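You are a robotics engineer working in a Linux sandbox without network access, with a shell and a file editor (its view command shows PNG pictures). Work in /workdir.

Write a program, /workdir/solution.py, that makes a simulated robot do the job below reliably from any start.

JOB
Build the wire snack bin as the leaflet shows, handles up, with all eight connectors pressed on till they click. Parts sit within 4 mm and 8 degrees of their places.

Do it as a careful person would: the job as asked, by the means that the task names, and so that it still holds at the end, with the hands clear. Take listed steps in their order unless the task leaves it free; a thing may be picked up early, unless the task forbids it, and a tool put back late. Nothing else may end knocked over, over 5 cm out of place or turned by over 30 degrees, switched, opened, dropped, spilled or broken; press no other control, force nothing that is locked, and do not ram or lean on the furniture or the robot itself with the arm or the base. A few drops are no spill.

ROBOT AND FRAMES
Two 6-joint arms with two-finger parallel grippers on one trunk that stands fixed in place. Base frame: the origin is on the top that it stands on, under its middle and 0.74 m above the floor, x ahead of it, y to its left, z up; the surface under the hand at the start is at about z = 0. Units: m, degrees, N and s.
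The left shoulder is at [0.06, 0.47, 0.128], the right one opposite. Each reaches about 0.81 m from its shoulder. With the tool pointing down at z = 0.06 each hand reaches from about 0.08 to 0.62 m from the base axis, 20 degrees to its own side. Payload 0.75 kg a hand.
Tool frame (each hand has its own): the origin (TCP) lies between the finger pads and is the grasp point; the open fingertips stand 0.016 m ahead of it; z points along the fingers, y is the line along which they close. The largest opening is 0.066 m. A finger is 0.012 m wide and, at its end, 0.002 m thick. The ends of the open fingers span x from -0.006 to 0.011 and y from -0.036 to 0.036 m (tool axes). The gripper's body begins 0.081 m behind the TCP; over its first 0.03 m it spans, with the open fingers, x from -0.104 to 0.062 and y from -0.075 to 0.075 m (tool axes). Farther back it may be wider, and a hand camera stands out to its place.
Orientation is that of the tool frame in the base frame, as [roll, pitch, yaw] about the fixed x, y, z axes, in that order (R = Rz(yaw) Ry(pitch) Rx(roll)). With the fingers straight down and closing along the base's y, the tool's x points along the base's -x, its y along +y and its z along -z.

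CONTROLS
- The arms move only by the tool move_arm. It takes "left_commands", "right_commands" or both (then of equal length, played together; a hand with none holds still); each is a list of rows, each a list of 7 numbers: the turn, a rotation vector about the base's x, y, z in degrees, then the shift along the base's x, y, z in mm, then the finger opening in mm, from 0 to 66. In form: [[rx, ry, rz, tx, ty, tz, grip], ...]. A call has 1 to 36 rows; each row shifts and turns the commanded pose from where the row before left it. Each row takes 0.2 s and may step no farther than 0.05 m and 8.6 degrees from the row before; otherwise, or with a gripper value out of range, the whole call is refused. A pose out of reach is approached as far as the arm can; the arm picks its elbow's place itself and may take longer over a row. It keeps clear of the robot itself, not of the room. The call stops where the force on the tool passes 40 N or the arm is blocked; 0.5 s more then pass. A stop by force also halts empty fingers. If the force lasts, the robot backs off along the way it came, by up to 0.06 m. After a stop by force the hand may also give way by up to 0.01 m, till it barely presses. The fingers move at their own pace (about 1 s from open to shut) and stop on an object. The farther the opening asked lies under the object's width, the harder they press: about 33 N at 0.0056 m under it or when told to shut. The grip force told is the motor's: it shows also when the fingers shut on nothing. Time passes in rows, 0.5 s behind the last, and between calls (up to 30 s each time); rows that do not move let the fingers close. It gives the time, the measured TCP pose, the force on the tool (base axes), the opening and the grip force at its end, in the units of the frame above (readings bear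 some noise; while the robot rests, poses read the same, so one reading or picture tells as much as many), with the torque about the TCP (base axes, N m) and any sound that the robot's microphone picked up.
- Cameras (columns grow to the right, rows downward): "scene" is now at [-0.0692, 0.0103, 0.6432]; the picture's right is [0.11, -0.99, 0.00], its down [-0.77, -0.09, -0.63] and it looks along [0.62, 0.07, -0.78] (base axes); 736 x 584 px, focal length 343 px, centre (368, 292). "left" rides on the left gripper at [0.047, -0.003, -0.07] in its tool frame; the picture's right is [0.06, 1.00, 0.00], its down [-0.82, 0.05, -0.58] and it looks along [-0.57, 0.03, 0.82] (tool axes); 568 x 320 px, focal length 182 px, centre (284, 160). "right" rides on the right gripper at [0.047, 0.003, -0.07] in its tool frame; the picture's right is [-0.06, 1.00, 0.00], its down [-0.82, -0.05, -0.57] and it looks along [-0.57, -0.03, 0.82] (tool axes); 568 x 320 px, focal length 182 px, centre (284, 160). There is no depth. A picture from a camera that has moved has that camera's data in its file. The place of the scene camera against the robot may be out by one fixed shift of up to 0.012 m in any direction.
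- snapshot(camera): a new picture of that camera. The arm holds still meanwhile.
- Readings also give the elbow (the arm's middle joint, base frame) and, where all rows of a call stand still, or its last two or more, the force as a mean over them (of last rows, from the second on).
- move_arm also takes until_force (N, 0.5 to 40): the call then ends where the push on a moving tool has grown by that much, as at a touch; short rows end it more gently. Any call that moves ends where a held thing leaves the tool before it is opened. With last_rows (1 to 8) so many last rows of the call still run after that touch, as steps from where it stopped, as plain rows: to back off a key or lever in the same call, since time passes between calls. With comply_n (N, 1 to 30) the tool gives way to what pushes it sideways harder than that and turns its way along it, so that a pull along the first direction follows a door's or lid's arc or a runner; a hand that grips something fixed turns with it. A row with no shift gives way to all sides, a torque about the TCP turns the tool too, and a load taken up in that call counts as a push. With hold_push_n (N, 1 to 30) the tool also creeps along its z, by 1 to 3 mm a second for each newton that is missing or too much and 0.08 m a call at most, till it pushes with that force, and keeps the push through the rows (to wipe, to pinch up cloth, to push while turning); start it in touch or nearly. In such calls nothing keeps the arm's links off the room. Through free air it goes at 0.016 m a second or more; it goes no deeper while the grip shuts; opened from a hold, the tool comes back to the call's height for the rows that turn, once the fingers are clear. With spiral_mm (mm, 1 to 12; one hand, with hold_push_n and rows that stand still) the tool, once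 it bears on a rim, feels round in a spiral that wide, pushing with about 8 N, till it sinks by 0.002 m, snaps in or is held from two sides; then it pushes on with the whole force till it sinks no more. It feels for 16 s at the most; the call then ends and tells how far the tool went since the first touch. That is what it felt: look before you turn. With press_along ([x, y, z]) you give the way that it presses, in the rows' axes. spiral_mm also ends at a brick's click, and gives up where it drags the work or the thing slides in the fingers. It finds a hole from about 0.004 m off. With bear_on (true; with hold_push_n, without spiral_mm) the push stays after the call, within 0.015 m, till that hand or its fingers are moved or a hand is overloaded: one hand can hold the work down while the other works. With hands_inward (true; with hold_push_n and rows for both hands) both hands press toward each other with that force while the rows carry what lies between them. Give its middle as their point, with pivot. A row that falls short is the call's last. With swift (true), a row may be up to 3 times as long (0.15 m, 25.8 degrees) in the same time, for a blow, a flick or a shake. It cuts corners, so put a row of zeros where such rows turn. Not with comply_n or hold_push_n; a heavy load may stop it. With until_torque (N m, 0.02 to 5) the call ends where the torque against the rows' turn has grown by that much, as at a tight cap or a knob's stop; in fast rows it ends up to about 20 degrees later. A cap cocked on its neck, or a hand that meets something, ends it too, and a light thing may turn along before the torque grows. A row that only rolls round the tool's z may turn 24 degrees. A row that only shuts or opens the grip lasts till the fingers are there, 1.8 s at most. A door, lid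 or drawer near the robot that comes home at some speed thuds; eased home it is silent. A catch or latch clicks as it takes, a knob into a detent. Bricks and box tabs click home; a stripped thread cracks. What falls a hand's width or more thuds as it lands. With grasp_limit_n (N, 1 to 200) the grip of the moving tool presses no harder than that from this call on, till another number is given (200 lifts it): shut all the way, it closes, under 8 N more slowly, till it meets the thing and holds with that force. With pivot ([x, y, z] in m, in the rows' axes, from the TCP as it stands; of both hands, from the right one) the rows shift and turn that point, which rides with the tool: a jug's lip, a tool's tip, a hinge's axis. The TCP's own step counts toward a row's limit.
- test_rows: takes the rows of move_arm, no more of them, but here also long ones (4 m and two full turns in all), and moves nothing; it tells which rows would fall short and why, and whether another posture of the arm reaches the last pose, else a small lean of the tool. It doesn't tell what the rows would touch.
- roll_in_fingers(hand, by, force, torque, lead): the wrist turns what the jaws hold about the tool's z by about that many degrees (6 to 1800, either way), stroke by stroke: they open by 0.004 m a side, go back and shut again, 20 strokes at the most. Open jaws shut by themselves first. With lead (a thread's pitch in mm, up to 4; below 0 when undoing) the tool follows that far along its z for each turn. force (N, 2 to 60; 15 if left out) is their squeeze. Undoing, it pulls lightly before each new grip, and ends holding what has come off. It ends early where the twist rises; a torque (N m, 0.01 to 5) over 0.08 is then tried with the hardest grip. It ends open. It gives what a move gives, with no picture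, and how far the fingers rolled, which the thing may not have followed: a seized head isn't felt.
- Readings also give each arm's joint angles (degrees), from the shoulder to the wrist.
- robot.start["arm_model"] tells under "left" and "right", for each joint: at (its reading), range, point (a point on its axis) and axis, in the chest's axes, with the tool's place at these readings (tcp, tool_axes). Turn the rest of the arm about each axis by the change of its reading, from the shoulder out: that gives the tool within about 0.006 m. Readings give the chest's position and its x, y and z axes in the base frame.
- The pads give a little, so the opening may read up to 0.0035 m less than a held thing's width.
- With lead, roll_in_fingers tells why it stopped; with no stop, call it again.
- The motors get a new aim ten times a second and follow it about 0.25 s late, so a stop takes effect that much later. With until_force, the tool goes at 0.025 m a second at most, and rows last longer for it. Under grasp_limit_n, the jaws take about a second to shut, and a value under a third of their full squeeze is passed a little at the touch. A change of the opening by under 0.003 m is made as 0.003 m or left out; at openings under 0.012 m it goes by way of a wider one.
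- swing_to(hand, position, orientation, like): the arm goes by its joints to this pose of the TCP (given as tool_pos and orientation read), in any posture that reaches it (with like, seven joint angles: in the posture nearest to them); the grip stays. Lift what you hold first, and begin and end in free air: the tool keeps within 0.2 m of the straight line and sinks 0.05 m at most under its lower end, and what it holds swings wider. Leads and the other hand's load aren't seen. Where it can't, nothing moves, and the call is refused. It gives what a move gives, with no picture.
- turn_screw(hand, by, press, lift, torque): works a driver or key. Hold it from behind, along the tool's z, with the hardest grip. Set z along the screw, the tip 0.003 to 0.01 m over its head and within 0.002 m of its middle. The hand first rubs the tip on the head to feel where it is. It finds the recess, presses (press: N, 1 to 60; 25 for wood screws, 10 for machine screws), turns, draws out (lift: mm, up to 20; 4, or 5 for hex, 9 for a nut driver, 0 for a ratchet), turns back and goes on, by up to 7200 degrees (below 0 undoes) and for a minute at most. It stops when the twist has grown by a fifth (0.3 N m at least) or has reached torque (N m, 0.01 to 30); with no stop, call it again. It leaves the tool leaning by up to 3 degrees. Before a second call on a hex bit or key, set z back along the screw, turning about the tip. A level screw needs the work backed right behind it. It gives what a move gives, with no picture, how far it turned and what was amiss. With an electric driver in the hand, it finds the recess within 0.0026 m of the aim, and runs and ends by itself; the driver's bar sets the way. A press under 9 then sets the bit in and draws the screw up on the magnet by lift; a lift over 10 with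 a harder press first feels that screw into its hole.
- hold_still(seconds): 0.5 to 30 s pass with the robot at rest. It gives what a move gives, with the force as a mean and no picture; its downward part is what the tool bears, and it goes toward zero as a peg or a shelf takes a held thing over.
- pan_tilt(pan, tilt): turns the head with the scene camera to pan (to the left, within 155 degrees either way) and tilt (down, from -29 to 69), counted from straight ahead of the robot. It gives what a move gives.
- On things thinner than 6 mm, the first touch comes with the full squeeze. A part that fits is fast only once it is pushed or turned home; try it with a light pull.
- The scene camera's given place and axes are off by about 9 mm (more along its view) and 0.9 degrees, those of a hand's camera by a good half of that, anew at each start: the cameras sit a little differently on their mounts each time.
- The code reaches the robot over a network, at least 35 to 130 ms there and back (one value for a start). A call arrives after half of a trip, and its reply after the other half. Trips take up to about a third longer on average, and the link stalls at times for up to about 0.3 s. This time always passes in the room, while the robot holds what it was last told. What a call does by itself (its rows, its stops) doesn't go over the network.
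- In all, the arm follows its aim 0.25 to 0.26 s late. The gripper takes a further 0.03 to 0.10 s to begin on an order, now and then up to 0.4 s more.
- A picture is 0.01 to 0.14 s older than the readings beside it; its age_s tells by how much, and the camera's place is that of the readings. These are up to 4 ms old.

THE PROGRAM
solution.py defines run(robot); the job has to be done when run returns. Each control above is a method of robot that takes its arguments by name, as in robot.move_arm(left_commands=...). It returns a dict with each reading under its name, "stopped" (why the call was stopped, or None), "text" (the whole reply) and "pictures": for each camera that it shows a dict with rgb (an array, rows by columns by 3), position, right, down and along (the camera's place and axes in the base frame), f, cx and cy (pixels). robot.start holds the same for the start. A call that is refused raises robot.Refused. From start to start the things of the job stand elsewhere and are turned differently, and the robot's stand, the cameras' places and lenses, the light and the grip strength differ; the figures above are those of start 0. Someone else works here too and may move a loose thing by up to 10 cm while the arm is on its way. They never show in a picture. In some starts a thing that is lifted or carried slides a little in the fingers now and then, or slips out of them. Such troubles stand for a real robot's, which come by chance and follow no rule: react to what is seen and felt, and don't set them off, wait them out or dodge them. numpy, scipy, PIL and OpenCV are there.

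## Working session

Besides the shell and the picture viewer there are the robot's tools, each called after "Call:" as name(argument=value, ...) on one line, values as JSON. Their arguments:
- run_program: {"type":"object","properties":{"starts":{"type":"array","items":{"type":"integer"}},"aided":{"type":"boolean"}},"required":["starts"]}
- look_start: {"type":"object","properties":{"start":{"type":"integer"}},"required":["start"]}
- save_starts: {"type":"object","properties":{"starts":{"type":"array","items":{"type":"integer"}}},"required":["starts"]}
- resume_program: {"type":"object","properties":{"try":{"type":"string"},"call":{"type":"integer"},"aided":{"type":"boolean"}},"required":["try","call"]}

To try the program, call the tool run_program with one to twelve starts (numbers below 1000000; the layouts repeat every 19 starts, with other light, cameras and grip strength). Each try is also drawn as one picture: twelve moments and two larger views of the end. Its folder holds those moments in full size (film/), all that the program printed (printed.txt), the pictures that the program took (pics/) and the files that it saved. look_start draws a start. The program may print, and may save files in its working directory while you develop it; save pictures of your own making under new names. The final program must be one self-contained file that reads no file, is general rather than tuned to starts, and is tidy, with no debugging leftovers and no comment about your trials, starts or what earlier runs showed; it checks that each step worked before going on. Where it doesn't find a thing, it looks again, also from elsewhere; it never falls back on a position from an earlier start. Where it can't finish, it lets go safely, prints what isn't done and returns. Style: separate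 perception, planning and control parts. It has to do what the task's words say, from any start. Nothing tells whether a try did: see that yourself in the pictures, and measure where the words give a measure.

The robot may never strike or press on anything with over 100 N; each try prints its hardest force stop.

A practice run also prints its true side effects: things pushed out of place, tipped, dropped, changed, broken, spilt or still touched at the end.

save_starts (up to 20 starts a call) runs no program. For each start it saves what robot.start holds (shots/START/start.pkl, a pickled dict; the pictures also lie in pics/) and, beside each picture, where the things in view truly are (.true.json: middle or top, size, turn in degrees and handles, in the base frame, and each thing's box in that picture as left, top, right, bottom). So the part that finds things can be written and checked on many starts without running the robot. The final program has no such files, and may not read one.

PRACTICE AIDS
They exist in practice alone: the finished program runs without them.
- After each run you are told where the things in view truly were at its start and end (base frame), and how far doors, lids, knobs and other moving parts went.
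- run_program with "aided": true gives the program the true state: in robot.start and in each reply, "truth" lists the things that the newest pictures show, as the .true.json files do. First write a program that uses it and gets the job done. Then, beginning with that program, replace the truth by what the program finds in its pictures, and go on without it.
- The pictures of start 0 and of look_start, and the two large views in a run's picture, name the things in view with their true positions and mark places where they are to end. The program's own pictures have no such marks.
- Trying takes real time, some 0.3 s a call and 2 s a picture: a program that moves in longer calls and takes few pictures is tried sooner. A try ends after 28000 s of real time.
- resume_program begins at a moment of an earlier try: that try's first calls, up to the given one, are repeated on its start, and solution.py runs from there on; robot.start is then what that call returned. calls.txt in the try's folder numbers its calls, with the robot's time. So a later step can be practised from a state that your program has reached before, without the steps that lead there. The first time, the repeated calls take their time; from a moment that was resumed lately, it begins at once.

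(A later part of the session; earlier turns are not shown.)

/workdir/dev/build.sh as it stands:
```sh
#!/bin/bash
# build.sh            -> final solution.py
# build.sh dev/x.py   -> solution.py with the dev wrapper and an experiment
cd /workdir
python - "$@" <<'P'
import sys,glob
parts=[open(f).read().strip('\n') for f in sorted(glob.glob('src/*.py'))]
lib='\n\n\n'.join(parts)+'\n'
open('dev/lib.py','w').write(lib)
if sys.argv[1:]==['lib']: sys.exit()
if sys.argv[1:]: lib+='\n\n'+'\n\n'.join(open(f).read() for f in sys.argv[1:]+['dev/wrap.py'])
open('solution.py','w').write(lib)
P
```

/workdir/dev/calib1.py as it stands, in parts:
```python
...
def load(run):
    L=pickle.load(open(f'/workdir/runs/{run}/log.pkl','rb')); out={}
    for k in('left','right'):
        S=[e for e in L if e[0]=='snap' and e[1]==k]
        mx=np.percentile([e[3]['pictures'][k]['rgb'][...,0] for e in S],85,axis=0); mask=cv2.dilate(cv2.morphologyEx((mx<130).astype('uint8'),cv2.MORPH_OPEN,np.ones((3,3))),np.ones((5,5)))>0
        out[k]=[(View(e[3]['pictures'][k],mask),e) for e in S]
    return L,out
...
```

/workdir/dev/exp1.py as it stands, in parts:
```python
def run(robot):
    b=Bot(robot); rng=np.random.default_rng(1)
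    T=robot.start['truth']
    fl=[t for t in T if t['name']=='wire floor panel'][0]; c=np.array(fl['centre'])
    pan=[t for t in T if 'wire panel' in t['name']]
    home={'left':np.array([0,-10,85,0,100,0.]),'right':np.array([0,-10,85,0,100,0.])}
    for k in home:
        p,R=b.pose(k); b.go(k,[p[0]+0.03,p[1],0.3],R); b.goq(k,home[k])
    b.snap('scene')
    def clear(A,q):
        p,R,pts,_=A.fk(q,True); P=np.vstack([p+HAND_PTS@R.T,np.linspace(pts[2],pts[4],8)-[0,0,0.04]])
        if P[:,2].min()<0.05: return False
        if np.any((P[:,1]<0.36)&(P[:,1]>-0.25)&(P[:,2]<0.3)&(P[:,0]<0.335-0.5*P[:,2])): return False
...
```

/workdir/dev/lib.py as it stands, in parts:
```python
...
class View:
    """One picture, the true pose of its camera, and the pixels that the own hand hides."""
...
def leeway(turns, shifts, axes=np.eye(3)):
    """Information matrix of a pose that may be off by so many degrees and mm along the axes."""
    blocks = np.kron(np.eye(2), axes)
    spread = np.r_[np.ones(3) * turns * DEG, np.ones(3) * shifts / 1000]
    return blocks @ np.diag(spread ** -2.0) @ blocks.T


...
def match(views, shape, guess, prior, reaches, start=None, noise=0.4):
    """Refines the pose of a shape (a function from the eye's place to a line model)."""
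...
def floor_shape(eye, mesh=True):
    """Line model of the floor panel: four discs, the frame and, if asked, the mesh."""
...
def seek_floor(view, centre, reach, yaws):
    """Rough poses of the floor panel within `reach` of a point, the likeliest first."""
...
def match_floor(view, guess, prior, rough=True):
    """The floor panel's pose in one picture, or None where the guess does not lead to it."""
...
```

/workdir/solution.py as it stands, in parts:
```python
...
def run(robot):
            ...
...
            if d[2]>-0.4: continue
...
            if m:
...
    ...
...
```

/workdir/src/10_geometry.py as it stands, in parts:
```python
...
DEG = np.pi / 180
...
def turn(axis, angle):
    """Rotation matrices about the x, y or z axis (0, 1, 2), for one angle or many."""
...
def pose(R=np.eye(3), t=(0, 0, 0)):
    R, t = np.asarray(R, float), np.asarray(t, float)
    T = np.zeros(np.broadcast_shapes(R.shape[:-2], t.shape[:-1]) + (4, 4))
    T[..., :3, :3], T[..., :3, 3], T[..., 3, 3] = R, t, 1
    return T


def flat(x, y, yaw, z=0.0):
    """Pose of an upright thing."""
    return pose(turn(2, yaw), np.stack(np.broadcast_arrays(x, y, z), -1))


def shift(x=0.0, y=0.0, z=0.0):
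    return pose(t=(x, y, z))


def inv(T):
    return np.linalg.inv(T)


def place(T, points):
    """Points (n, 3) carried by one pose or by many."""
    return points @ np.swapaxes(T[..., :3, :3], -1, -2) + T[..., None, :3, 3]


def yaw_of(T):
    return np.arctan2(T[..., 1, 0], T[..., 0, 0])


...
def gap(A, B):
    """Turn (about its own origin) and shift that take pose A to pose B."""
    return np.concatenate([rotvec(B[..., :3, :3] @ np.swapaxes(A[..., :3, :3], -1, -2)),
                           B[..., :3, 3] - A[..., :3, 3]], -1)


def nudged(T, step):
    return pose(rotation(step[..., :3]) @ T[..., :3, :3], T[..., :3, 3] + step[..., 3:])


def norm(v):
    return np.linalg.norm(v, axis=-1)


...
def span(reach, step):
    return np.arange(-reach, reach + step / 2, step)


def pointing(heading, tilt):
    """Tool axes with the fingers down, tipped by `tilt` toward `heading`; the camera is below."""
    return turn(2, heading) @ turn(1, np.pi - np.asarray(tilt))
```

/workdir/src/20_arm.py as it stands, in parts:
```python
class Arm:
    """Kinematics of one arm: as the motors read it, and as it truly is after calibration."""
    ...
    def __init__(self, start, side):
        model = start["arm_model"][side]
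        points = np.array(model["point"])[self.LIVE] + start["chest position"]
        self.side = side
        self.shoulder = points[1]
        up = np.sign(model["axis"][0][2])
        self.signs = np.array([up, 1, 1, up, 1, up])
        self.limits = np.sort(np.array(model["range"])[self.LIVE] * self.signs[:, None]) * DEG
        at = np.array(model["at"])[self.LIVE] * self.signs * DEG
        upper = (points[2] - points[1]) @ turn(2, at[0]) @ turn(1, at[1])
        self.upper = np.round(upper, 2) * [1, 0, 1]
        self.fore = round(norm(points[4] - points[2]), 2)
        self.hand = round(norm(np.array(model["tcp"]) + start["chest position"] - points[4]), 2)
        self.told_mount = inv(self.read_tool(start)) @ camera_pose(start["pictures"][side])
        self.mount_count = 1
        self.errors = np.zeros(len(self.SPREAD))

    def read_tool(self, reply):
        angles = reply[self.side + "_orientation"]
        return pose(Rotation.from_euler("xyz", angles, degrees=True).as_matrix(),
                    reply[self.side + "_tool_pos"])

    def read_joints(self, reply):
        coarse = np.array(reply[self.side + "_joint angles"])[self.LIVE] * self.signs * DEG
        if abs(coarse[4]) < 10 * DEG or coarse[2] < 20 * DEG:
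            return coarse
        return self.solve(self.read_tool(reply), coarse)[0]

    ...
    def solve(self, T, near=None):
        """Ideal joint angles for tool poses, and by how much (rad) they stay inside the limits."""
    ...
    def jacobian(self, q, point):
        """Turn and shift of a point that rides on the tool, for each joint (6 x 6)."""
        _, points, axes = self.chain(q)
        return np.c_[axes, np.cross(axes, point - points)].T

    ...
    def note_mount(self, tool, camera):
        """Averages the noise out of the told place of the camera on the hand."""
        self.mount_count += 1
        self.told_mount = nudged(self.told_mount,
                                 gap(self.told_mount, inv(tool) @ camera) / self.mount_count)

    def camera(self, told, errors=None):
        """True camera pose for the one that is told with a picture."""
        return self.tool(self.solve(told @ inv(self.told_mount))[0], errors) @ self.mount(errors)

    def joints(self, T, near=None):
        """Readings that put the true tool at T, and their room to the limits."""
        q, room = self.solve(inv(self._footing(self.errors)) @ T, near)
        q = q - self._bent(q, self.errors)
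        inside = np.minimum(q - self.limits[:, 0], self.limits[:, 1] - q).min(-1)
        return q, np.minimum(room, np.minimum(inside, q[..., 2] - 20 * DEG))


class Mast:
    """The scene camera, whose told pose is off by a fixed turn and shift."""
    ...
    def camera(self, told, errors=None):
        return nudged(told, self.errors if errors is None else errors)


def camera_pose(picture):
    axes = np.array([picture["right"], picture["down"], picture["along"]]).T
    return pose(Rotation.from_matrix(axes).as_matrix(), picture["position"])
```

```bash
cd /workdir; cat > src/40_calibration.py <<'E'
class Calibration:
    """Fits the errors of the arms and cameras to all sightings of the floor panel."""

    UNMODELLED = np.diag(np.r_[[0.07 * DEG] * 3, [0.0003] * 3] ** 2)

    def __init__(self, rigs):
        self.rigs = rigs
        self.stands = []  # x, y and yaw of each place where the panel has lain
        self.sightings = {name: [] for name in rigs}
        self.cost = 0.0

    @property
    def floor(self):
        return flat(*self.stands[-1])

    def add(self, name, view, found, moved=False):
        """Takes in a sighting; says whether the panel lies elsewhere than before."""
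        spread = np.linalg.inv(found.information) + self.UNMODELLED
        sighting = [view.told, inv(view.camera) @ found.pose,
                    np.linalg.cholesky(np.linalg.inv(spread)).T, len(self.stands) - 1]
        self.sightings[name].append(sighting)
        if self.stands and not moved:
            values, cost = self._fit()
            moved = cost > self.cost + 60
        if moved or not self.stands:
            sighting[3] += 1
            self.stands.append([*found.pose[:2, 3], yaw_of(found.pose)])
            values, cost = self._fit()
        self.cost = cost
        errors, stands = self._split(values)
        self.stands = stands.tolist()
        for name, rig in self.rigs.items():
            rig.errors = errors[name]
        return moved

    def _split(self, values):
        *errors, stands = np.split(values, np.cumsum([len(r.SPREAD) for r in self.rigs.values()]))
        return dict(zip(self.rigs, errors)), stands.reshape(-1, 3)

    def _fit(self):
        stacks = {name: [np.array(column) for column in zip(*rows)]
                  for name, rows in self.sightings.items() if rows}
        spread = np.concatenate([rig.SPREAD for rig in self.rigs.values()])

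        def misses(values):
            errors, stands = self._split(values)
            parts = [values[:len(spread)] / spread]
            for name, (told, seen, weight, stand) in stacks.items():
                miss = gap(flat(*stands[stand].T), self.rigs[name].camera(told, errors[name]) @ seen)
                parts.append((weight @ miss[..., None]).ravel())
            return np.concatenate(parts)

        start = np.concatenate([rig.errors for rig in self.rigs.values()] + self.stands)
        result = least_squares(misses, start, x_scale="jac", max_nfev=5, ftol=1e-3)
        return result.x, 2 * result.cost
E
cat > src/60_control.py <<'E'
# ---------------------------------------------------------------------------
# Control
# ---------------------------------------------------------------------------

WIDEST = 0.066


class Trouble(Exception):
    """A step did not work out."""


class Hand:
    """Moves one arm to true poses, making up for the play that friction gives its joints."""

    PLAY = np.array([0.16, 1.17, 0.45, 0.17, 0.25, 0.19]) * DEG
    STICKY = np.array([0, 0.7, 0.2, 0, 0, 0]) * DEG  # shorter steps back are left to other joints

    def __init__(self, robot, side):
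        self.robot, self.side = robot, side
        self.arm = Arm(robot.start, side)
        self.opening = WIDEST
        self._note(robot.start)
        self.aim = self.q.copy()
        self.slack = np.zeros(6)  # the way in which each joint was last driven
        self.play = self.PLAY.copy()

    def _note(self, reply):
        self.q = self.arm.read_joints(reply)
        self.read_pose = self.arm.read_tool(reply)
        self.width = reply[self.side + "_width"]
        self.force = np.array(reply[self.side + "_ft_force"])

    @property
    def tool(self):
        return self.arm.tool(self.q)

    def send(self, aims, rest=0, **options):
        """Runs the motors' aim through these joint angles, in rows that the robot accepts."""
        chain = [self.aim]
        for aim in aims:
            ends = self.arm.chain(np.array([chain[-1], aim]))[0]
            step = gap(*ends)
            count = 1 + int(max(norm(step[:3]) / (6.5 * DEG), norm(step[3:]) / 0.035,
                                abs(aim - chain[-1]).max() / (6 * DEG)))
            chain.extend(np.linspace(chain[-1], aim, count + 1)[1:])
        chain += [chain[-1]] * rest
        for first in range(0, len(chain) - 1, 36):
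            part = np.array(chain[first:first + 37])
            poses = self.arm.chain(part)[0]
            steps = gap(poses[:-1], poses[1:])
            rows = np.c_[steps[:, :3] / DEG, steps[:, 3:] * 1000,
                         np.full(len(steps), self.opening * 1000)]
            reply = self.robot.move_arm(**{self.side + "_commands": rows.tolist()}, **options)
            self._note(reply)
            self.aim = part[-1]
            if reply["stopped"]:
                self.aim, self.slack = self.q.copy(), np.zeros(6)
                break
        return reply

    def follow(self, path, rest=0):
        """Leads the joints through these readings."""
        sag = self.aim - self.q - self.slack * self.play
        aims, last = [], self.q
        for q in path:
            slack = np.where(abs(q - last) > 0.02 * DEG, np.sign(q - last), self.slack)
            if (slack != self.slack).any():
                aims.append(last + sag + slack * self.play)
            aims.append(q + sag + slack * self.play)
            last, self.slack = q, slack
        return self.send(aims, rest)

    def line_to(self, target, step=0.012):
        way = gap(self.tool, target)
        count = 1 + int(max(norm(way[3:]) / step, norm(way[:3]) / (5 * DEG)))
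        poses = nudged(self.tool, np.outer(np.arange(1, count + 1) / count, way))
        return self.arm.joints(poses, self.q)[0]

    def correct(self, target, point, weights):
        """One small step to a pose, which matters most at `point`."""
        wish = self.arm.joints(target, self.q)[0] - self.q
        slope = weights[:, None] * self.arm.jacobian(self.q, point)
        free = (wish * self.slack > 0) | (abs(wish) > self.STICKY)
        step = np.zeros(6)
        step[free] = np.linalg.lstsq(slope[:, free], slope @ wish, rcond=None)[0]
        goal, turned = self.q + step, step * self.slack < -0.02 * DEG
        self.follow([goal])
        short = (goal - self.q) * np.sign(step) * turned
        self.play = np.clip(self.play + 0.25 * short, 0.4 * self.PLAY, 1.6 * self.PLAY)

    def grip(self, opening):
        self.opening = opening
        return self.send([], rest=1)
E
cat > dev/wrap.py <<'E'
import pickle as _pk, time as _time, traceback as _tb
np.set_printoptions(precision=2, suppress=True, linewidth=200)
class Spy:
    def __init__(s, robot):
        s.r=robot; s.start=robot.start; s.Refused=robot.Refused; s.n=0; s.t0=_time.time(); s.log=[]; s.truth={}; s.limit=globals().get('LIMIT',2400)
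        s.last=robot.start; s.seen=robot.start.get('truth',[])
        _pk.dump(robot.start,open('start.pkl','wb'))
    def __getattr__(s, name):
        f=getattr(s.r,name)
        def call(**kw):
            if _time.time()-s.t0>s.limit: raise SystemExit('wall clock')
            r=f(**kw); s.n+=1
            if 'left_tool_pos' in r: s.last=r
            if r.get('truth'): s.seen=r['truth']
            s.log.append((s.n,name,kw,{k:v for k,v in r.items() if k!='pictures'}))
            return r
        return call
    def note(s,tag,**kw): s.log.append((s.n,'note',tag,_pk.loads(_pk.dumps(kw))))
_run=run
def run(robot):
    global SPY
    SPY=Spy(robot); c0=_time.process_time()
    try: _run(SPY)
    except BaseException: print(_tb.format_exc()[-1500:])
    finally:
        _pk.dump(SPY.log,open('log.pkl','wb')); print('calls',SPY.n,'wall %.0f cpu %.0f'%(_time.time()-SPY.t0,_time.process_time()-c0))
E
cat > dev/expa.py <<'E'
LIMIT=900
HAND_PTS=np.array([[x,y,z] for x in(-0.104,-0.02,0.062) for y in(-0.075,0,0.075) for z in(-0.081,-0.13)]+[[0,y,0.016] for y in(-0.036,0.036)]+[[0,y,-0.04] for y in(-0.06,0.06)])
def g6(A,B): return gap(A,B)/np.r_[[DEG]*3,[.001]*3]
def run(robot):
    H={k:Hand(robot,k) for k in('left','right')}; mast=Mast(); cal=Calibration({'left':H['left'].arm,'right':H['right'].arm,'scene':mast}); rng=np.random.default_rng(1)
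    pan=[t for t in robot.start['truth'] if 'wire panel' in t['name']]
    home=np.array([0,-10,85,0,100,0.])*DEG
    def snap(k,tag=''):
        p=robot.snapshot(camera=k)['pictures'][k]; rig=cal.rigs[k]
        if k in H: rig.note_mount(H[k].read_pose,camera_pose(p))
        v=View(p,rig.camera(camera_pose(p)))
        if k in H:
            robot.note('snap',k=k,what=tag,width=H[k].width,q={s:H[s].q for s in H})
            if k in masks: v.hidden=masks[k]
        return v
    masks={}
    for k,h in H.items():
        T=h.tool.copy(); T[2,3]=.32; T[0,3]+=.02; h.follow(h.line_to(T,.03)); h.follow([home])
    def tool_to(h,x,y,z,head=0,tilt=0): return h.follow(h.line_to(pose(pointing(head*DEG,tilt*DEG),(x,y,z)),.03),rest=1)
    # fingers over the bare table
    for k,h in H.items():
        y=h.arm.shoulder[1]; s=np.sign(y)
        tool_to(h,.27,y+.03*s,.2,0,-15); tool_to(h,.27,y+.03*s,.09,0,-35)
        for o in(66,50,36,20,4,66):
            h.grip(o/1000); v=snap(k,'finger')
        masks[k]=cv2.dilate(cv2.morphologyEx((v.rgb[...,0]<110).astype('uint8'),cv2.MORPH_OPEN,np.ones((3,3))),np.ones((5,5)))>0; masks[k][:70]=False
        tool_to(h,.3,y,.25,0,0); h.follow([home])
    v=snap('scene'); G=seek_floor(v,(.52,.07),.24,np.arange(0,180,4)*DEG); m=match([v],lambda e:floor_shape(e,False),G[0],leeway(1,10),(4,3,2,2)); cal.add('scene',v,m)
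    def clear(A,q):
        T,pts,_=A.chain(q); P=np.vstack([place(T,HAND_PTS),np.linspace(pts[2],pts[3],8)-[0,0,0.04]])
        if P[:,2].min()<0.05: return False
        if np.any((P[:,1]<0.36)&(P[:,1]>-0.25)&(P[:,2]<0.3)&(P[:,0]<0.335-0.5*P[:,2])): return False
        for t in pan:
            L=(P-t['centre'])@turn(2,t['yaw']*DEG)
            if np.any((np.abs(L[:,0])<0.14)&(np.abs(L[:,1])<0.04)&(P[:,2]<0.18)): return False
        return True
    for k in('right','left'):
        h=H[k]; A=h.arm; c=cal.floor[:3,3]; rad=np.arctan2(c[1]-A.shoulder[1],c[0]-A.shoulder[0]); n=0
        q=home.copy(); q[0]=rad; h.follow([q])
        for _ in range(4000):
            if n>=8: break
            c=cal.floor[:3,3]
            R=pointing(rad+rng.uniform(-70,70)*DEG,rng.uniform(-10,42)*DEG)@turn(2,rng.uniform(-1,1)*(1.5 if n%3==2 else 0))
            d=R@np.array([-0.57,0,0.82])+R@np.array([-0.82,0,-0.57])*rng.uniform(-0.3,0.1)
            if d[2]>-0.4: continue
            cam=c+rng.uniform(-0.02,0.02,3)*[1,1,0]+d/d[2]*rng.uniform(0.12,0.28)
            q,room=A.joints(pose(R,cam-R@np.array([0.047,0,-0.07])),np.r_[rad,.5,1.2,0,1,0])
            if room<5*DEG or not all(clear(A,h.q+(q-h.q)*a) for a in np.linspace(0.1,1,10)): continue
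            h.follow([q],rest=1); v=snap(k,'floor'); n+=1; F=cal.floor
            m=match_floor(v,seek_floor(v,F[:2,3],.13,yaw_of(F)+span(30,3)*DEG)[0],leeway(4,20))
            if m:
                e=g6(F,m.pose); mv=cal.add(k,v,m); robot.note('sight',k=k,told=view_data(v,m)); print(k,'pred err',e,mv,'cost %.0f'%cal.cost,'track',(h.q-q)/DEG)
            else: print(k,'no floor')
        print(k,np.r_[A.errors[:10]/DEG,A.errors[10:13]*1000,A.errors[13:16]/DEG,A.errors[16:]*1000])
        T=h.tool.copy(); T[:2,3]+=.1*(A.shoulder-T[:3,3])[:2]; T[2,3]=.24; h.follow(h.line_to(T,.03)); q=home.copy(); q[0]=rad*.6; h.follow([q,home])
    robot.note('cal',errors={k:r.errors for k,r in cal.rigs.items()},told={k:H[k].arm.told_mount for k in H},stands=cal.stands)
    # the left hand, photographed by the right
    L,R_=H['left'],H['right']
    tool_to(R_,.42,-.15,.33,90,45)
    for head in(-90,0,-180,-45):
        L.follow([L.arm.joints(pose(pointing(head*DEG,0),(.42,.12,.22)),L.q)[0]],rest=1); snap('right','hand')
    L.follow([home]); R_.follow([home])
    # stiffness, with the right fingertips on the bare table
    h=R_; h.grip(0.0); W=np.array([.05,.05,.05,1,1,1])
    for x,y,head,tilt in[(.5,-.56,-12,0),(.55,-.56,-12,30),(.5,-.56,35,30)]:
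        T=pose(pointing(head*DEG,tilt*DEG),(x,y,.03)); h.follow([h.arm.joints(shift(z=.1)@T,h.q)[0]]); h.follow(h.line_to(shift(z=.012)@T)); print('arrive',g6(shift(z=.012)@T,h.tool))
        for dz in(8,4,0,0,0,-3,-6):
            G=shift(z=dz/1000)@T; h.correct(G,T[:3,3],W); print(' settle',dz,g6(G,h.tool))
        A0=h.arm.chain(h.aim)[0]
        for i in list(range(1,16))+[12,9,6,3,0]:
            r=h.send([h.arm.solve(shift(z=-.003*i)@A0,h.aim)[0]]); robot.note('press',aim=h.aim,q=h.q,F=h.force,M=r['right_torque'],tool=h.tool,case=(head,tilt),i=i)
            if r['stopped']: print(r['text']); break
        h.follow(h.line_to(shift(z=.1)@T))
    print('play',h.play/DEG); h.follow([home])
def view_data(v,m): return (v.told,v.camera,m.pose,m.information)
E
dev/build.sh dev/expa.py; python -c "import solution"; python - <<'E'
import json
for n in (8,1,3,12):
    print(n,[(t['name'][:9],t['centre'][:2],t['yaw']) for t in json.load(open(f'/workdir/shots/{n}/pics/000_scene.true.json'))['things'] if 'tray' in t['name'] or 'leaf' in t['name']])
E
```

```text
8 [('wire bin ', [0.207, 0.124], 88.0), ('panel tra', [0.518, -0.216], 88.0), ('connector', [0.509, 0.382], 90.0)]
1 [('wire bin ', [0.191, 0.087], 87.0), ('connector', [0.523, 0.424], 93.0), ('panel tra', [0.495, -0.216], 83.0)]
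3 [('wire bin ', [0.232, 0.025], 85.0), ('panel tra', [0.54, -0.166], 75.0)]
12 [('wire bin ', [0.203, 0.075], 92.0), ('connector', [0.51, 0.385], 90.0), ('panel tra', [0.546, -0.228], 91.0)]
```

Call:
run_program(starts=[8,1,3], aided=true)

```text
start 8: the program ran to its end; ended at 216 s after 145 calls; force stops 3, the hardest at 42 N; side effects: none; picture: runs/007_start8/film.png
truly, at the start (base frame, m): wire floor panel middle [0.493, 0.085, 0.008], turned 148.0 degrees; long wire panel middle [0.516, -0.285, 0.073], turned 178.0 degrees; short wire panel middle [0.518, -0.238, 0.062], turned 178.0 degrees; long wire panel middle [0.52, -0.19, 0.073], turned 178.0 degrees; short wire panel middle [0.521, -0.142, 0.062], turned 178.0 degrees; foot connector middle [0.33, 0.479, 0.018], turned 123.0 degrees; top connector middle [0.475, 0.341, 0.019], turned 90.0 degrees; foot connector middle [0.599, 0.399, 0.022], turned -52.0 degrees; top connector middle [0.417, 0.345, 0.019], turned 132.0 degrees; foot connector middle [0.542, 0.342, 0.022], turned 90.0 degrees; top connector middle [0.408, 0.425, 0.019], turned -170.0 degrees; foot connector middle [0.542, 0.422, 0.022], turned 90.0 degrees; top connector middle [0.332, 0.385, 0.015], turned -162.0 degrees; wire bin leaflet middle [0.207, 0.124, 0.133], turned 88.0 degrees; panel tray middle [0.518, -0.216, 0.011], turned 88.0 degrees; connector tray middle [0.509, 0.382, 0.006], turned 90.0 degrees
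truly, at the end (base frame, m): wire floor panel middle [0.493, 0.085, 0.008], turned 148.0 degrees; long wire panel middle [0.516, -0.285, 0.073], turned 178.0 degrees; short wire panel middle [0.518, -0.238, 0.062], turned 178.0 degrees; long wire panel middle [0.52, -0.19, 0.073], turned 178.0 degrees; short wire panel middle [0.521, -0.142, 0.062], turned 178.0 degrees; foot connector middle [0.33, 0.479, 0.018], turned 123.0 degrees; top connector middle [0.475, 0.341, 0.019], turned 90.0 degrees; foot connector middle [0.599, 0.399, 0.022], turned -52.0 degrees; top connector middle [0.417, 0.345, 0.019], turned 132.0 degrees; foot connector middle [0.542, 0.342, 0.022], turned 90.0 degrees; top connector middle [0.408, 0.425, 0.019], turned -170.0 degrees; foot connector middle [0.542, 0.422, 0.022], turned 90.0 degrees; top connector middle [0.332, 0.385, 0.015], turned -162.0 degrees; connector tray middle [0.509, 0.382, 0.006], turned 90.0 degrees; panel tray middle [0.518, -0.216, 0.011], turned 88.0 degrees
2  0.86]
 settle -6 [ 0.1   0.01 -0.21 -0.15 -0.56 -0.3 ]
time: 187.6
left_tool_pos: [0.3763, 0.4746, 0.3237]
left_orientation: [179.6, 6.0, 179.9]
left_ft_force: [0.0, 0.7, 0.5]
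left_torque: [-0.01, -0.02, -0.02]
left_width: 0.0655
left_grip_force: 0.0
left_joint angles: [-0.6, -9.6, 0.0, 82.4, -0.4, 101.2, -0.8]
left_elbow: [0.0688, 0.47, 0.4341]
right_tool_pos: [0.5583, -0.5572, 0.0233]
right_orientation: [-176.9, 34.1, 172.5]
right_ft_force: [-3.4, 0.9, 7.4]
right_torque: [0.09, 0.25, -0.07]
right_width: 0.0002
right_grip_force: 0.4
right_joint angles: [-9.1, 21.8, 0.0, 109.0, -8.5, 15.3, 6.8]
right_elbow: [0.2249, -0.4958, 0.384]
right joints allow a turn about the tool's z of: [170.0, -180.0]
chest position: [-0.0, -0.0, 0.1282]
chest axes: [[1.0, 0.0001, 0.0001], [-0.0001, 1.0, -0.0001], [-0.0001, 0.0001, 1.0]]
head pan, tilt: [2.7, 53.1]
stops so far: 2, the hardest at 42 N
stopped in row 1 (right hand): the force on the tool passed its limit at 42 N (the readings are from after the stop); the commanded pose is now the measured one
arrive [ 0.45  0.49  0.32 -2.37  1.56 -1.01]
 settle 8 [ 0.01 -0.12  0.39 -0.65  0.28  0.22]
 settle 4 [-0.13 -0.06 -0.19 -0.77 -0.48 -0.54]
 settle 0 [-0.07  0.   -0.35  0.04 -0.41  0.26]
 settle 0 [ 0.44  0.62  0.09 -2.02  1.94 -2.78]
 settle 0 [ 0.71 -0.67  0.46  0.41  0.06 -0.71]
 settle -3 [-0.04 -0.81  0.06  2.07 -1.09  1.46]
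 settle -6 [-0.2  -0.01 -0.03 -0.02 -1.34  0.8 ]
time: 209.8
left_tool_pos: [0.3763, 0.4746, 0.3238]
left_orientation: [179.5, 6.0, 179.9]
left_ft_force: [0.9, 0.4, -0.9]
left_torque: [-0.02, 0.04, -0.02]
left_width: 0.0655
left_grip_force: 0.0
left_joint angles: [-0.6, -9.6, 0.0, 82.4, -0.4, 101.2, -0.8]
left_elbow: [0.0688, 0.47, 0.4341]
right_tool_pos: [0.4989, -0.5639, 0.0163]
right_orientation: [-175.9, 29.1, -140.9]
right_ft_force: [-3.3, -0.5, 5.2]
right_torque: [-0.05, 0.05, -0.03]
right_width: 0.0
right_grip_force: 0.1
right_joint angles: [-22.1, 20.0, 0.0, 111.6, 40.6, 36.8, -90.8]
right_elbow: [0.2068, -0.53, 0.3899]
right joints allow a turn about the tool's z of: [260.0, -80.0]
chest position: [-0.0, -0.0, 0.1282]
chest axes: [[1.0, 0.0001, 0.0001], [-0.0001, 1.0, -0.0001], [-0.0001, 0.0001, 1.0]]
head pan, tilt: [2.7, 53.1]
stops so far: 3, the hardest at 42 N
stopped in row 1 (right hand): the force on the tool passed its limit at 42 N (the readings are from after the stop); the commanded pose is now the measured one
play [0.16 1.17 0.26 0.27 0.15 0.3 ]
calls 145 wall 147 cpu 5

start 1: the program ran to its end; ended at 222 s after 148 calls; force stops 3, the hardest at 49 N; side effects: none; picture: runs/007_start1/film.png
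truly, at the start (base frame, m): wire floor panel middle [0.505, 0.113, 0.008], turned 126.0 degrees; long wire panel middle [0.486, -0.285, 0.073], turned 173.0 degrees; short wire panel middle [0.492, -0.238, 0.062], turned 173.0 degrees; long wire panel middle [0.498, -0.19, 0.073], turned 173.0 degrees; short wire panel middle [0.504, -0.142, 0.062], turned 173.0 degrees; foot connector middle [0.623, 0.412, 0.022], turned 108.0 degrees; top connector middle [0.322, 0.375, 0.015], turned 3.0 degrees; foot connector middle [0.614, 0.479, 0.022], turned -125.0 degrees; top connector middle [0.494, 0.486, 0.019], turned -48.0 degrees; foot connector middle [0.558, 0.386, 0.022], turned 93.0 degrees; top connector middle [0.337, 0.457, 0.015], turned -149.0 degrees; foot connector middle [0.554, 0.466, 0.022], turned 93.0 degrees; top connector middle [0.42, 0.459, 0.019], turned 93.0 degrees; wire bin leaflet middle [0.191, 0.087, 0.133], turned 87.0 degrees; connector tray middle [0.523, 0.424, 0.006], turned 93.0 degrees; panel tray middle [0.495, -0.216, 0.011], turned 83.0 degrees
truly, at the end (base frame, m): wire floor panel middle [0.505, 0.113, 0.008], turned 126.0 degrees; long wire panel middle [0.486, -0.285, 0.073], turned 173.0 degrees; short wire panel middle [0.492, -0.238, 0.062], turned 173.0 degrees; long wire panel middle [0.498, -0.19, 0.073], turned 173.0 degrees; short wire panel middle [0.504, -0.142, 0.062], turned 173.0 degrees; foot connector middle [0.623, 0.412, 0.022], turned 108.0 degrees; top connector middle [0.322, 0.375, 0.015], turned 3.0 degrees; foot connector middle [0.614, 0.479, 0.022], turned -125.0 degrees; top connector middle [0.494, 0.486, 0.019], turned -48.0 degrees; foot connector middle [0.558, 0.386, 0.022], turned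 93.0 degrees; top connector middle [0.337, 0.457, 0.015], turned -149.0 degrees; foot connector middle [0.554, 0.466, 0.022], turned 93.0 degrees; top connector middle [0.42, 0.459, 0.019], turned 93.0 degrees; connector tray middle [0.523, 0.424, 0.006], turned 93.0 degrees; panel tray middle [0.495, -0.216, 0.011], turned 83.0 degrees
14]
 settle -6 [ 0.07 -0.23  0.07  0.57  0.08  0.61]
time: 193.2
left_tool_pos: [0.3694, 0.4704, 0.3174]
left_orientation: [-179.6, 6.2, -179.9]
left_ft_force: [-0.4, 0.5, 0.9]
left_torque: [0.01, 0.02, 0.0]
left_width: 0.0653
left_grip_force: 0.0
left_joint angles: [-0.3, -11.4, 0.0, 85.5, 0.4, 99.7, -0.2]
left_elbow: [0.059, 0.4699, 0.4339]
right_tool_pos: [0.5516, -0.5516, 0.0218]
right_orientation: [179.1, 33.5, 168.0]
right_ft_force: [-3.4, 1.2, 7.3]
right_torque: [0.03, 0.22, -0.01]
right_width: 0.0003
right_grip_force: 0.8
right_joint angles: [-9.2, 21.0, 0.0, 110.5, -2.4, 15.1, 4.6]
right_elbow: [0.2212, -0.496, 0.3871]
right joints allow a turn about the tool's z of: [170.0, -180.0]
chest position: [0.0001, -0.0, 0.128]
chest axes: [[1.0, 0.0001, 0.0001], [-0.0001, 1.0, -0.0001], [-0.0001, 0.0001, 1.0]]
head pan, tilt: [10.8, 44.8]
stops so far: 2, the hardest at 49 N
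stopped in row 1 (right hand): the force on the tool passed its limit at 49 N (the readings are from after the stop); the commanded pose is now the measured one
arrive [-0.24  0.34  0.37 -2.66  0.54 -0.92]
 settle 8 [ 0.47  0.54  0.09 -2.45  1.62 -3.16]
 settle 4 [ 0.13 -0.34  0.14  0.71  0.26  0.42]
 settle 0 [-0.46 -0.39 -0.06  1.22 -1.73  1.48]
 settle 0 [ 0.44 -0.02 -0.4  -0.4   1.13 -0.26]
 settle 0 [-0.26  0.39 -0.11  0.17 -0.59  0.07]
 settle -3 [-0.42 -0.13  0.34  0.94 -0.73  1.39]
 settle -6 [ 0.24 -0.48  0.16  0.11 -0.18 -0.02]
time: 215.8
left_tool_pos: [0.3694, 0.4704, 0.3175]
left_orientation: [-179.7, 6.3, -179.9]
left_ft_force: [-0.1, -0.2, -0.4]
left_torque: [-0.01, -0.02, -0.02]
left_width: 0.0653
left_grip_force: 0.0
left_joint angles: [-0.3, -11.4, 0.0, 85.5, 0.4, 99.7, -0.2]
left_elbow: [0.059, 0.4699, 0.4339]
right_tool_pos: [0.4969, -0.5575, 0.0191]
right_orientation: [-179.0, 31.8, -145.1]
right_ft_force: [-1.9, 1.4, 5.7]
right_torque: [-0.05, 0.03, -0.04]
right_width: 0.0
right_grip_force: 0.1
right_joint angles: [-22.6, 19.4, 0.0, 113.0, 45.6, 37.5, -91.8]
right_elbow: [0.204, -0.53, 0.3909]
right joints allow a turn about the tool's z of: [260.0, -80.0]
chest position: [0.0001, -0.0, 0.128]
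chest axes: [[1.0, 0.0001, 0.0001], [-0.0001, 1.0, -0.0001], [-0.0001, 0.0001, 1.0]]
head pan, tilt: [10.8, 44.8]
stops so far: 3, the hardest at 49 N
stopped in row 1 (right hand): the force on the tool passed its limit at 42 N (the readings are from after the stop); the commanded pose is now the measured one
play [0.15 1.17 0.45 0.19 0.35 0.3 ]
calls 148 wall 148 cpu 7

start 3: the program ran to its end; ended at 236 s after 178 calls; force stops 0; side effects: none; picture: runs/007_start3/film.png
truly, at the start (base frame, m): wire floor panel middle [0.534, 0.12, 0.008], turned -8.0 degrees; long wire panel middle [0.522, -0.233, 0.073], turned 165.0 degrees; short wire panel middle [0.534, -0.187, 0.062], turned 165.0 degrees; long wire panel middle [0.547, -0.14, 0.073], turned 165.0 degrees; short wire panel middle [0.559, -0.094, 0.062], turned 165.0 degrees; foot connector middle [0.596, 0.393, 0.022], turned -113.0 degrees; top connector middle [0.526, 0.395, 0.019], turned 90.0 degrees; foot connector middle [0.655, 0.495, 0.022], turned 125.0 degrees; top connector middle [0.377, 0.487, 0.015], turned 83.0 degrees; foot connector middle [0.392, 0.403, 0.018], turned -79.0 degrees; top connector middle [0.459, 0.395, 0.019], turned 90.0 degrees; foot connector middle [0.474, 0.486, 0.022], turned -135.0 degrees; top connector middle [0.535, 0.446, 0.019], turned -3.0 degrees; wire bin leaflet middle [0.232, 0.025, 0.133], turned 85.0 degrees; panel tray middle [0.54, -0.166, 0.011], turned 75.0 degrees
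truly, at the end (base frame, m): wire floor panel middle [0.534, 0.12, 0.008], turned -8.0 degrees; long wire panel middle [0.522, -0.233, 0.073], turned 165.0 degrees; short wire panel middle [0.534, -0.187, 0.062], turned 165.0 degrees; long wire panel middle [0.547, -0.14, 0.073], turned 165.0 degrees; short wire panel middle [0.559, -0.094, 0.062], turned 165.0 degrees; foot connector middle [0.596, 0.393, 0.022], turned -113.0 degrees; top connector middle [0.526, 0.395, 0.019], turned 90.0 degrees; foot connector middle [0.655, 0.495, 0.022], turned 125.0 degrees; top connector middle [0.377, 0.487, 0.015], turned 83.0 degrees; foot connector middle [0.392, 0.403, 0.018], turned -79.0 degrees; top connector middle [0.459, 0.395, 0.019], turned 90.0 degrees; foot connector middle [0.474, 0.486, 0.022], turned -135.0 degrees; top connector middle [0.535, 0.446, 0.019], turned -3.0 degrees; connector tray middle [0.56, 0.435, 0.006], turned 90.0 degrees
.05] False cost 9 track [-0.38 -0.24  0.38  0.56 -0.08 -0.43]
right pred err [ 0.   -0.    0.04 -0.27  0.04 -0.15] False cost 9 track [ 0.    0.42 -0.68  0.27  0.42  0.02]
right [-0.04  0.28  0.46 -0.91 -0.97 -0.61 -0.02  0.01 -0.31 -0.45  0.47  0.35  1.59  0.07 -0.1  -0.1   2.47  1.91 -3.7 ]
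left pred err [ 3.62 -0.85 -1.69 -6.72  5.66  1.  ] False cost 13 track [-0.17  1.04  1.7   0.37 -0.77 -0.1 ]
left pred err [ 0.12  0.02 -0.03  1.36 -0.07 -0.11] False cost 14 track [-0.1  -0.32  0.96  0.01 -0.48  0.29]
left pred err [ 0.06  0.35 -0.08 -0.23  1.07 -1.19] False cost 17 track [ 0.28  0.41 -0.83 -0.4   0.96 -0.07]
left pred err [ 0.01  0.03  0.02 -0.07 -0.32  0.36] False cost 18 track [-0.01 -0.34  0.09  0.24 -0.21  0.09]
left pred err [ 0.27 -0.3  -0.15  0.48  0.79 -0.57] False cost 26 track [ 0.14  0.92 -1.1  -0.61  0.95 -0.17]
left pred err [ 0.03 -0.05  0.06  0.1  -0.12 -0.55] False cost 29 track [-0.07 -0.77  0.44  0.35 -0.63  0.12]
left pred err [ 0.14 -0.   -0.02  0.08  0.02 -0.26] False cost 30 track [-0.07  0.52 -0.03  0.17  0.7  -0.17]
left pred err [ 0.03  0.06 -0.03 -0.37 -0.2  -0.05] False cost 31 track [-0.15  0.65 -1.03  0.09  0.61  0.01]
left [ 0.82  0.42 -0.19 -3.43 -1.47 -0.35 -0.01 -0.01 -0.18 -0.26  0.75  1.5  -3.03 -0.01 -0.01 -0.13 -1.01  5.74  0.18]
arrive [ 0.13  0.22  0.32 -3.62 -0.57 -1.25]
 settle 8 [-0.26 -0.21  0.24  0.42  1.04 -0.6 ]
 settle 4 [ 0.12 -0.3   0.13  2.4   0.92  1.1 ]
 settle 0 [ 0.19  0.4  -0.26 -1.92  0.32 -0.71]
 settle 0 [ 0.05  0.23  0.14 -1.52 -0.07 -0.9 ]
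 settle 0 [-0.25 -0.62  0.25  3.2  -1.06  2.74]
 settle -3 [ 0.05 -0.71 -0.44  0.48  1.35 -0.07]
 settle -6 [-0.25 -1.14  0.08 -0.14 -1.22  0.58]
arrive [ 0.16 -0.01  0.98 -2.42  3.21 -0.73]
 settle 8 [ 0.09 -0.11 -0.23 -0.78  0.41 -2.35]
 settle 4 [ 0.03  0.   -0.28  0.12 -0.28 -0.04]
 settle 0 [ 0.09  0.31  0.31 -0.29 -0.03 -0.15]
 settle 0 [-0.16  0.25 -0.31 -0.05  0.47 -0.71]
 settle 0 [0.09 0.3  0.31 0.92 1.57 0.35]
 settle -3 [ 0.11 -0.01  0.17  0.29 -1.11  1.38]
 settle -6 [-0.08 -0.18 -0.3  -0.18 -1.1  -0.27]
arrive [-0.23  0.56  0.11 -3.62 -1.07  1.13]
 settle 8 [ 0.07 -0.18  0.13 -0.99  0.23  0.2 ]
 settle 4 [ 0.14 -0.13  0.08 -0.52  0.23 -0.28]
 settle 0 [-0.24 -0.04 -0.36  0.88 -0.08 -0.02]
 settle 0 [-0.01  0.25  0.14 -0.92  1.32 -1.15]
 settle 0 [ 0.2   0.39 -0.21 -1.35 -0.37 -2.84]
 settle -3 [-0.1  -0.39  0.1   0.93  0.23  0.45]
 settle -6 [ 0.01 -0.09 -0.15 -0.19 -1.16  1.27]
play [0.13 1.19 0.49 0.27 0.31 0.29]
calls 178 wall 162 cpu 5
```

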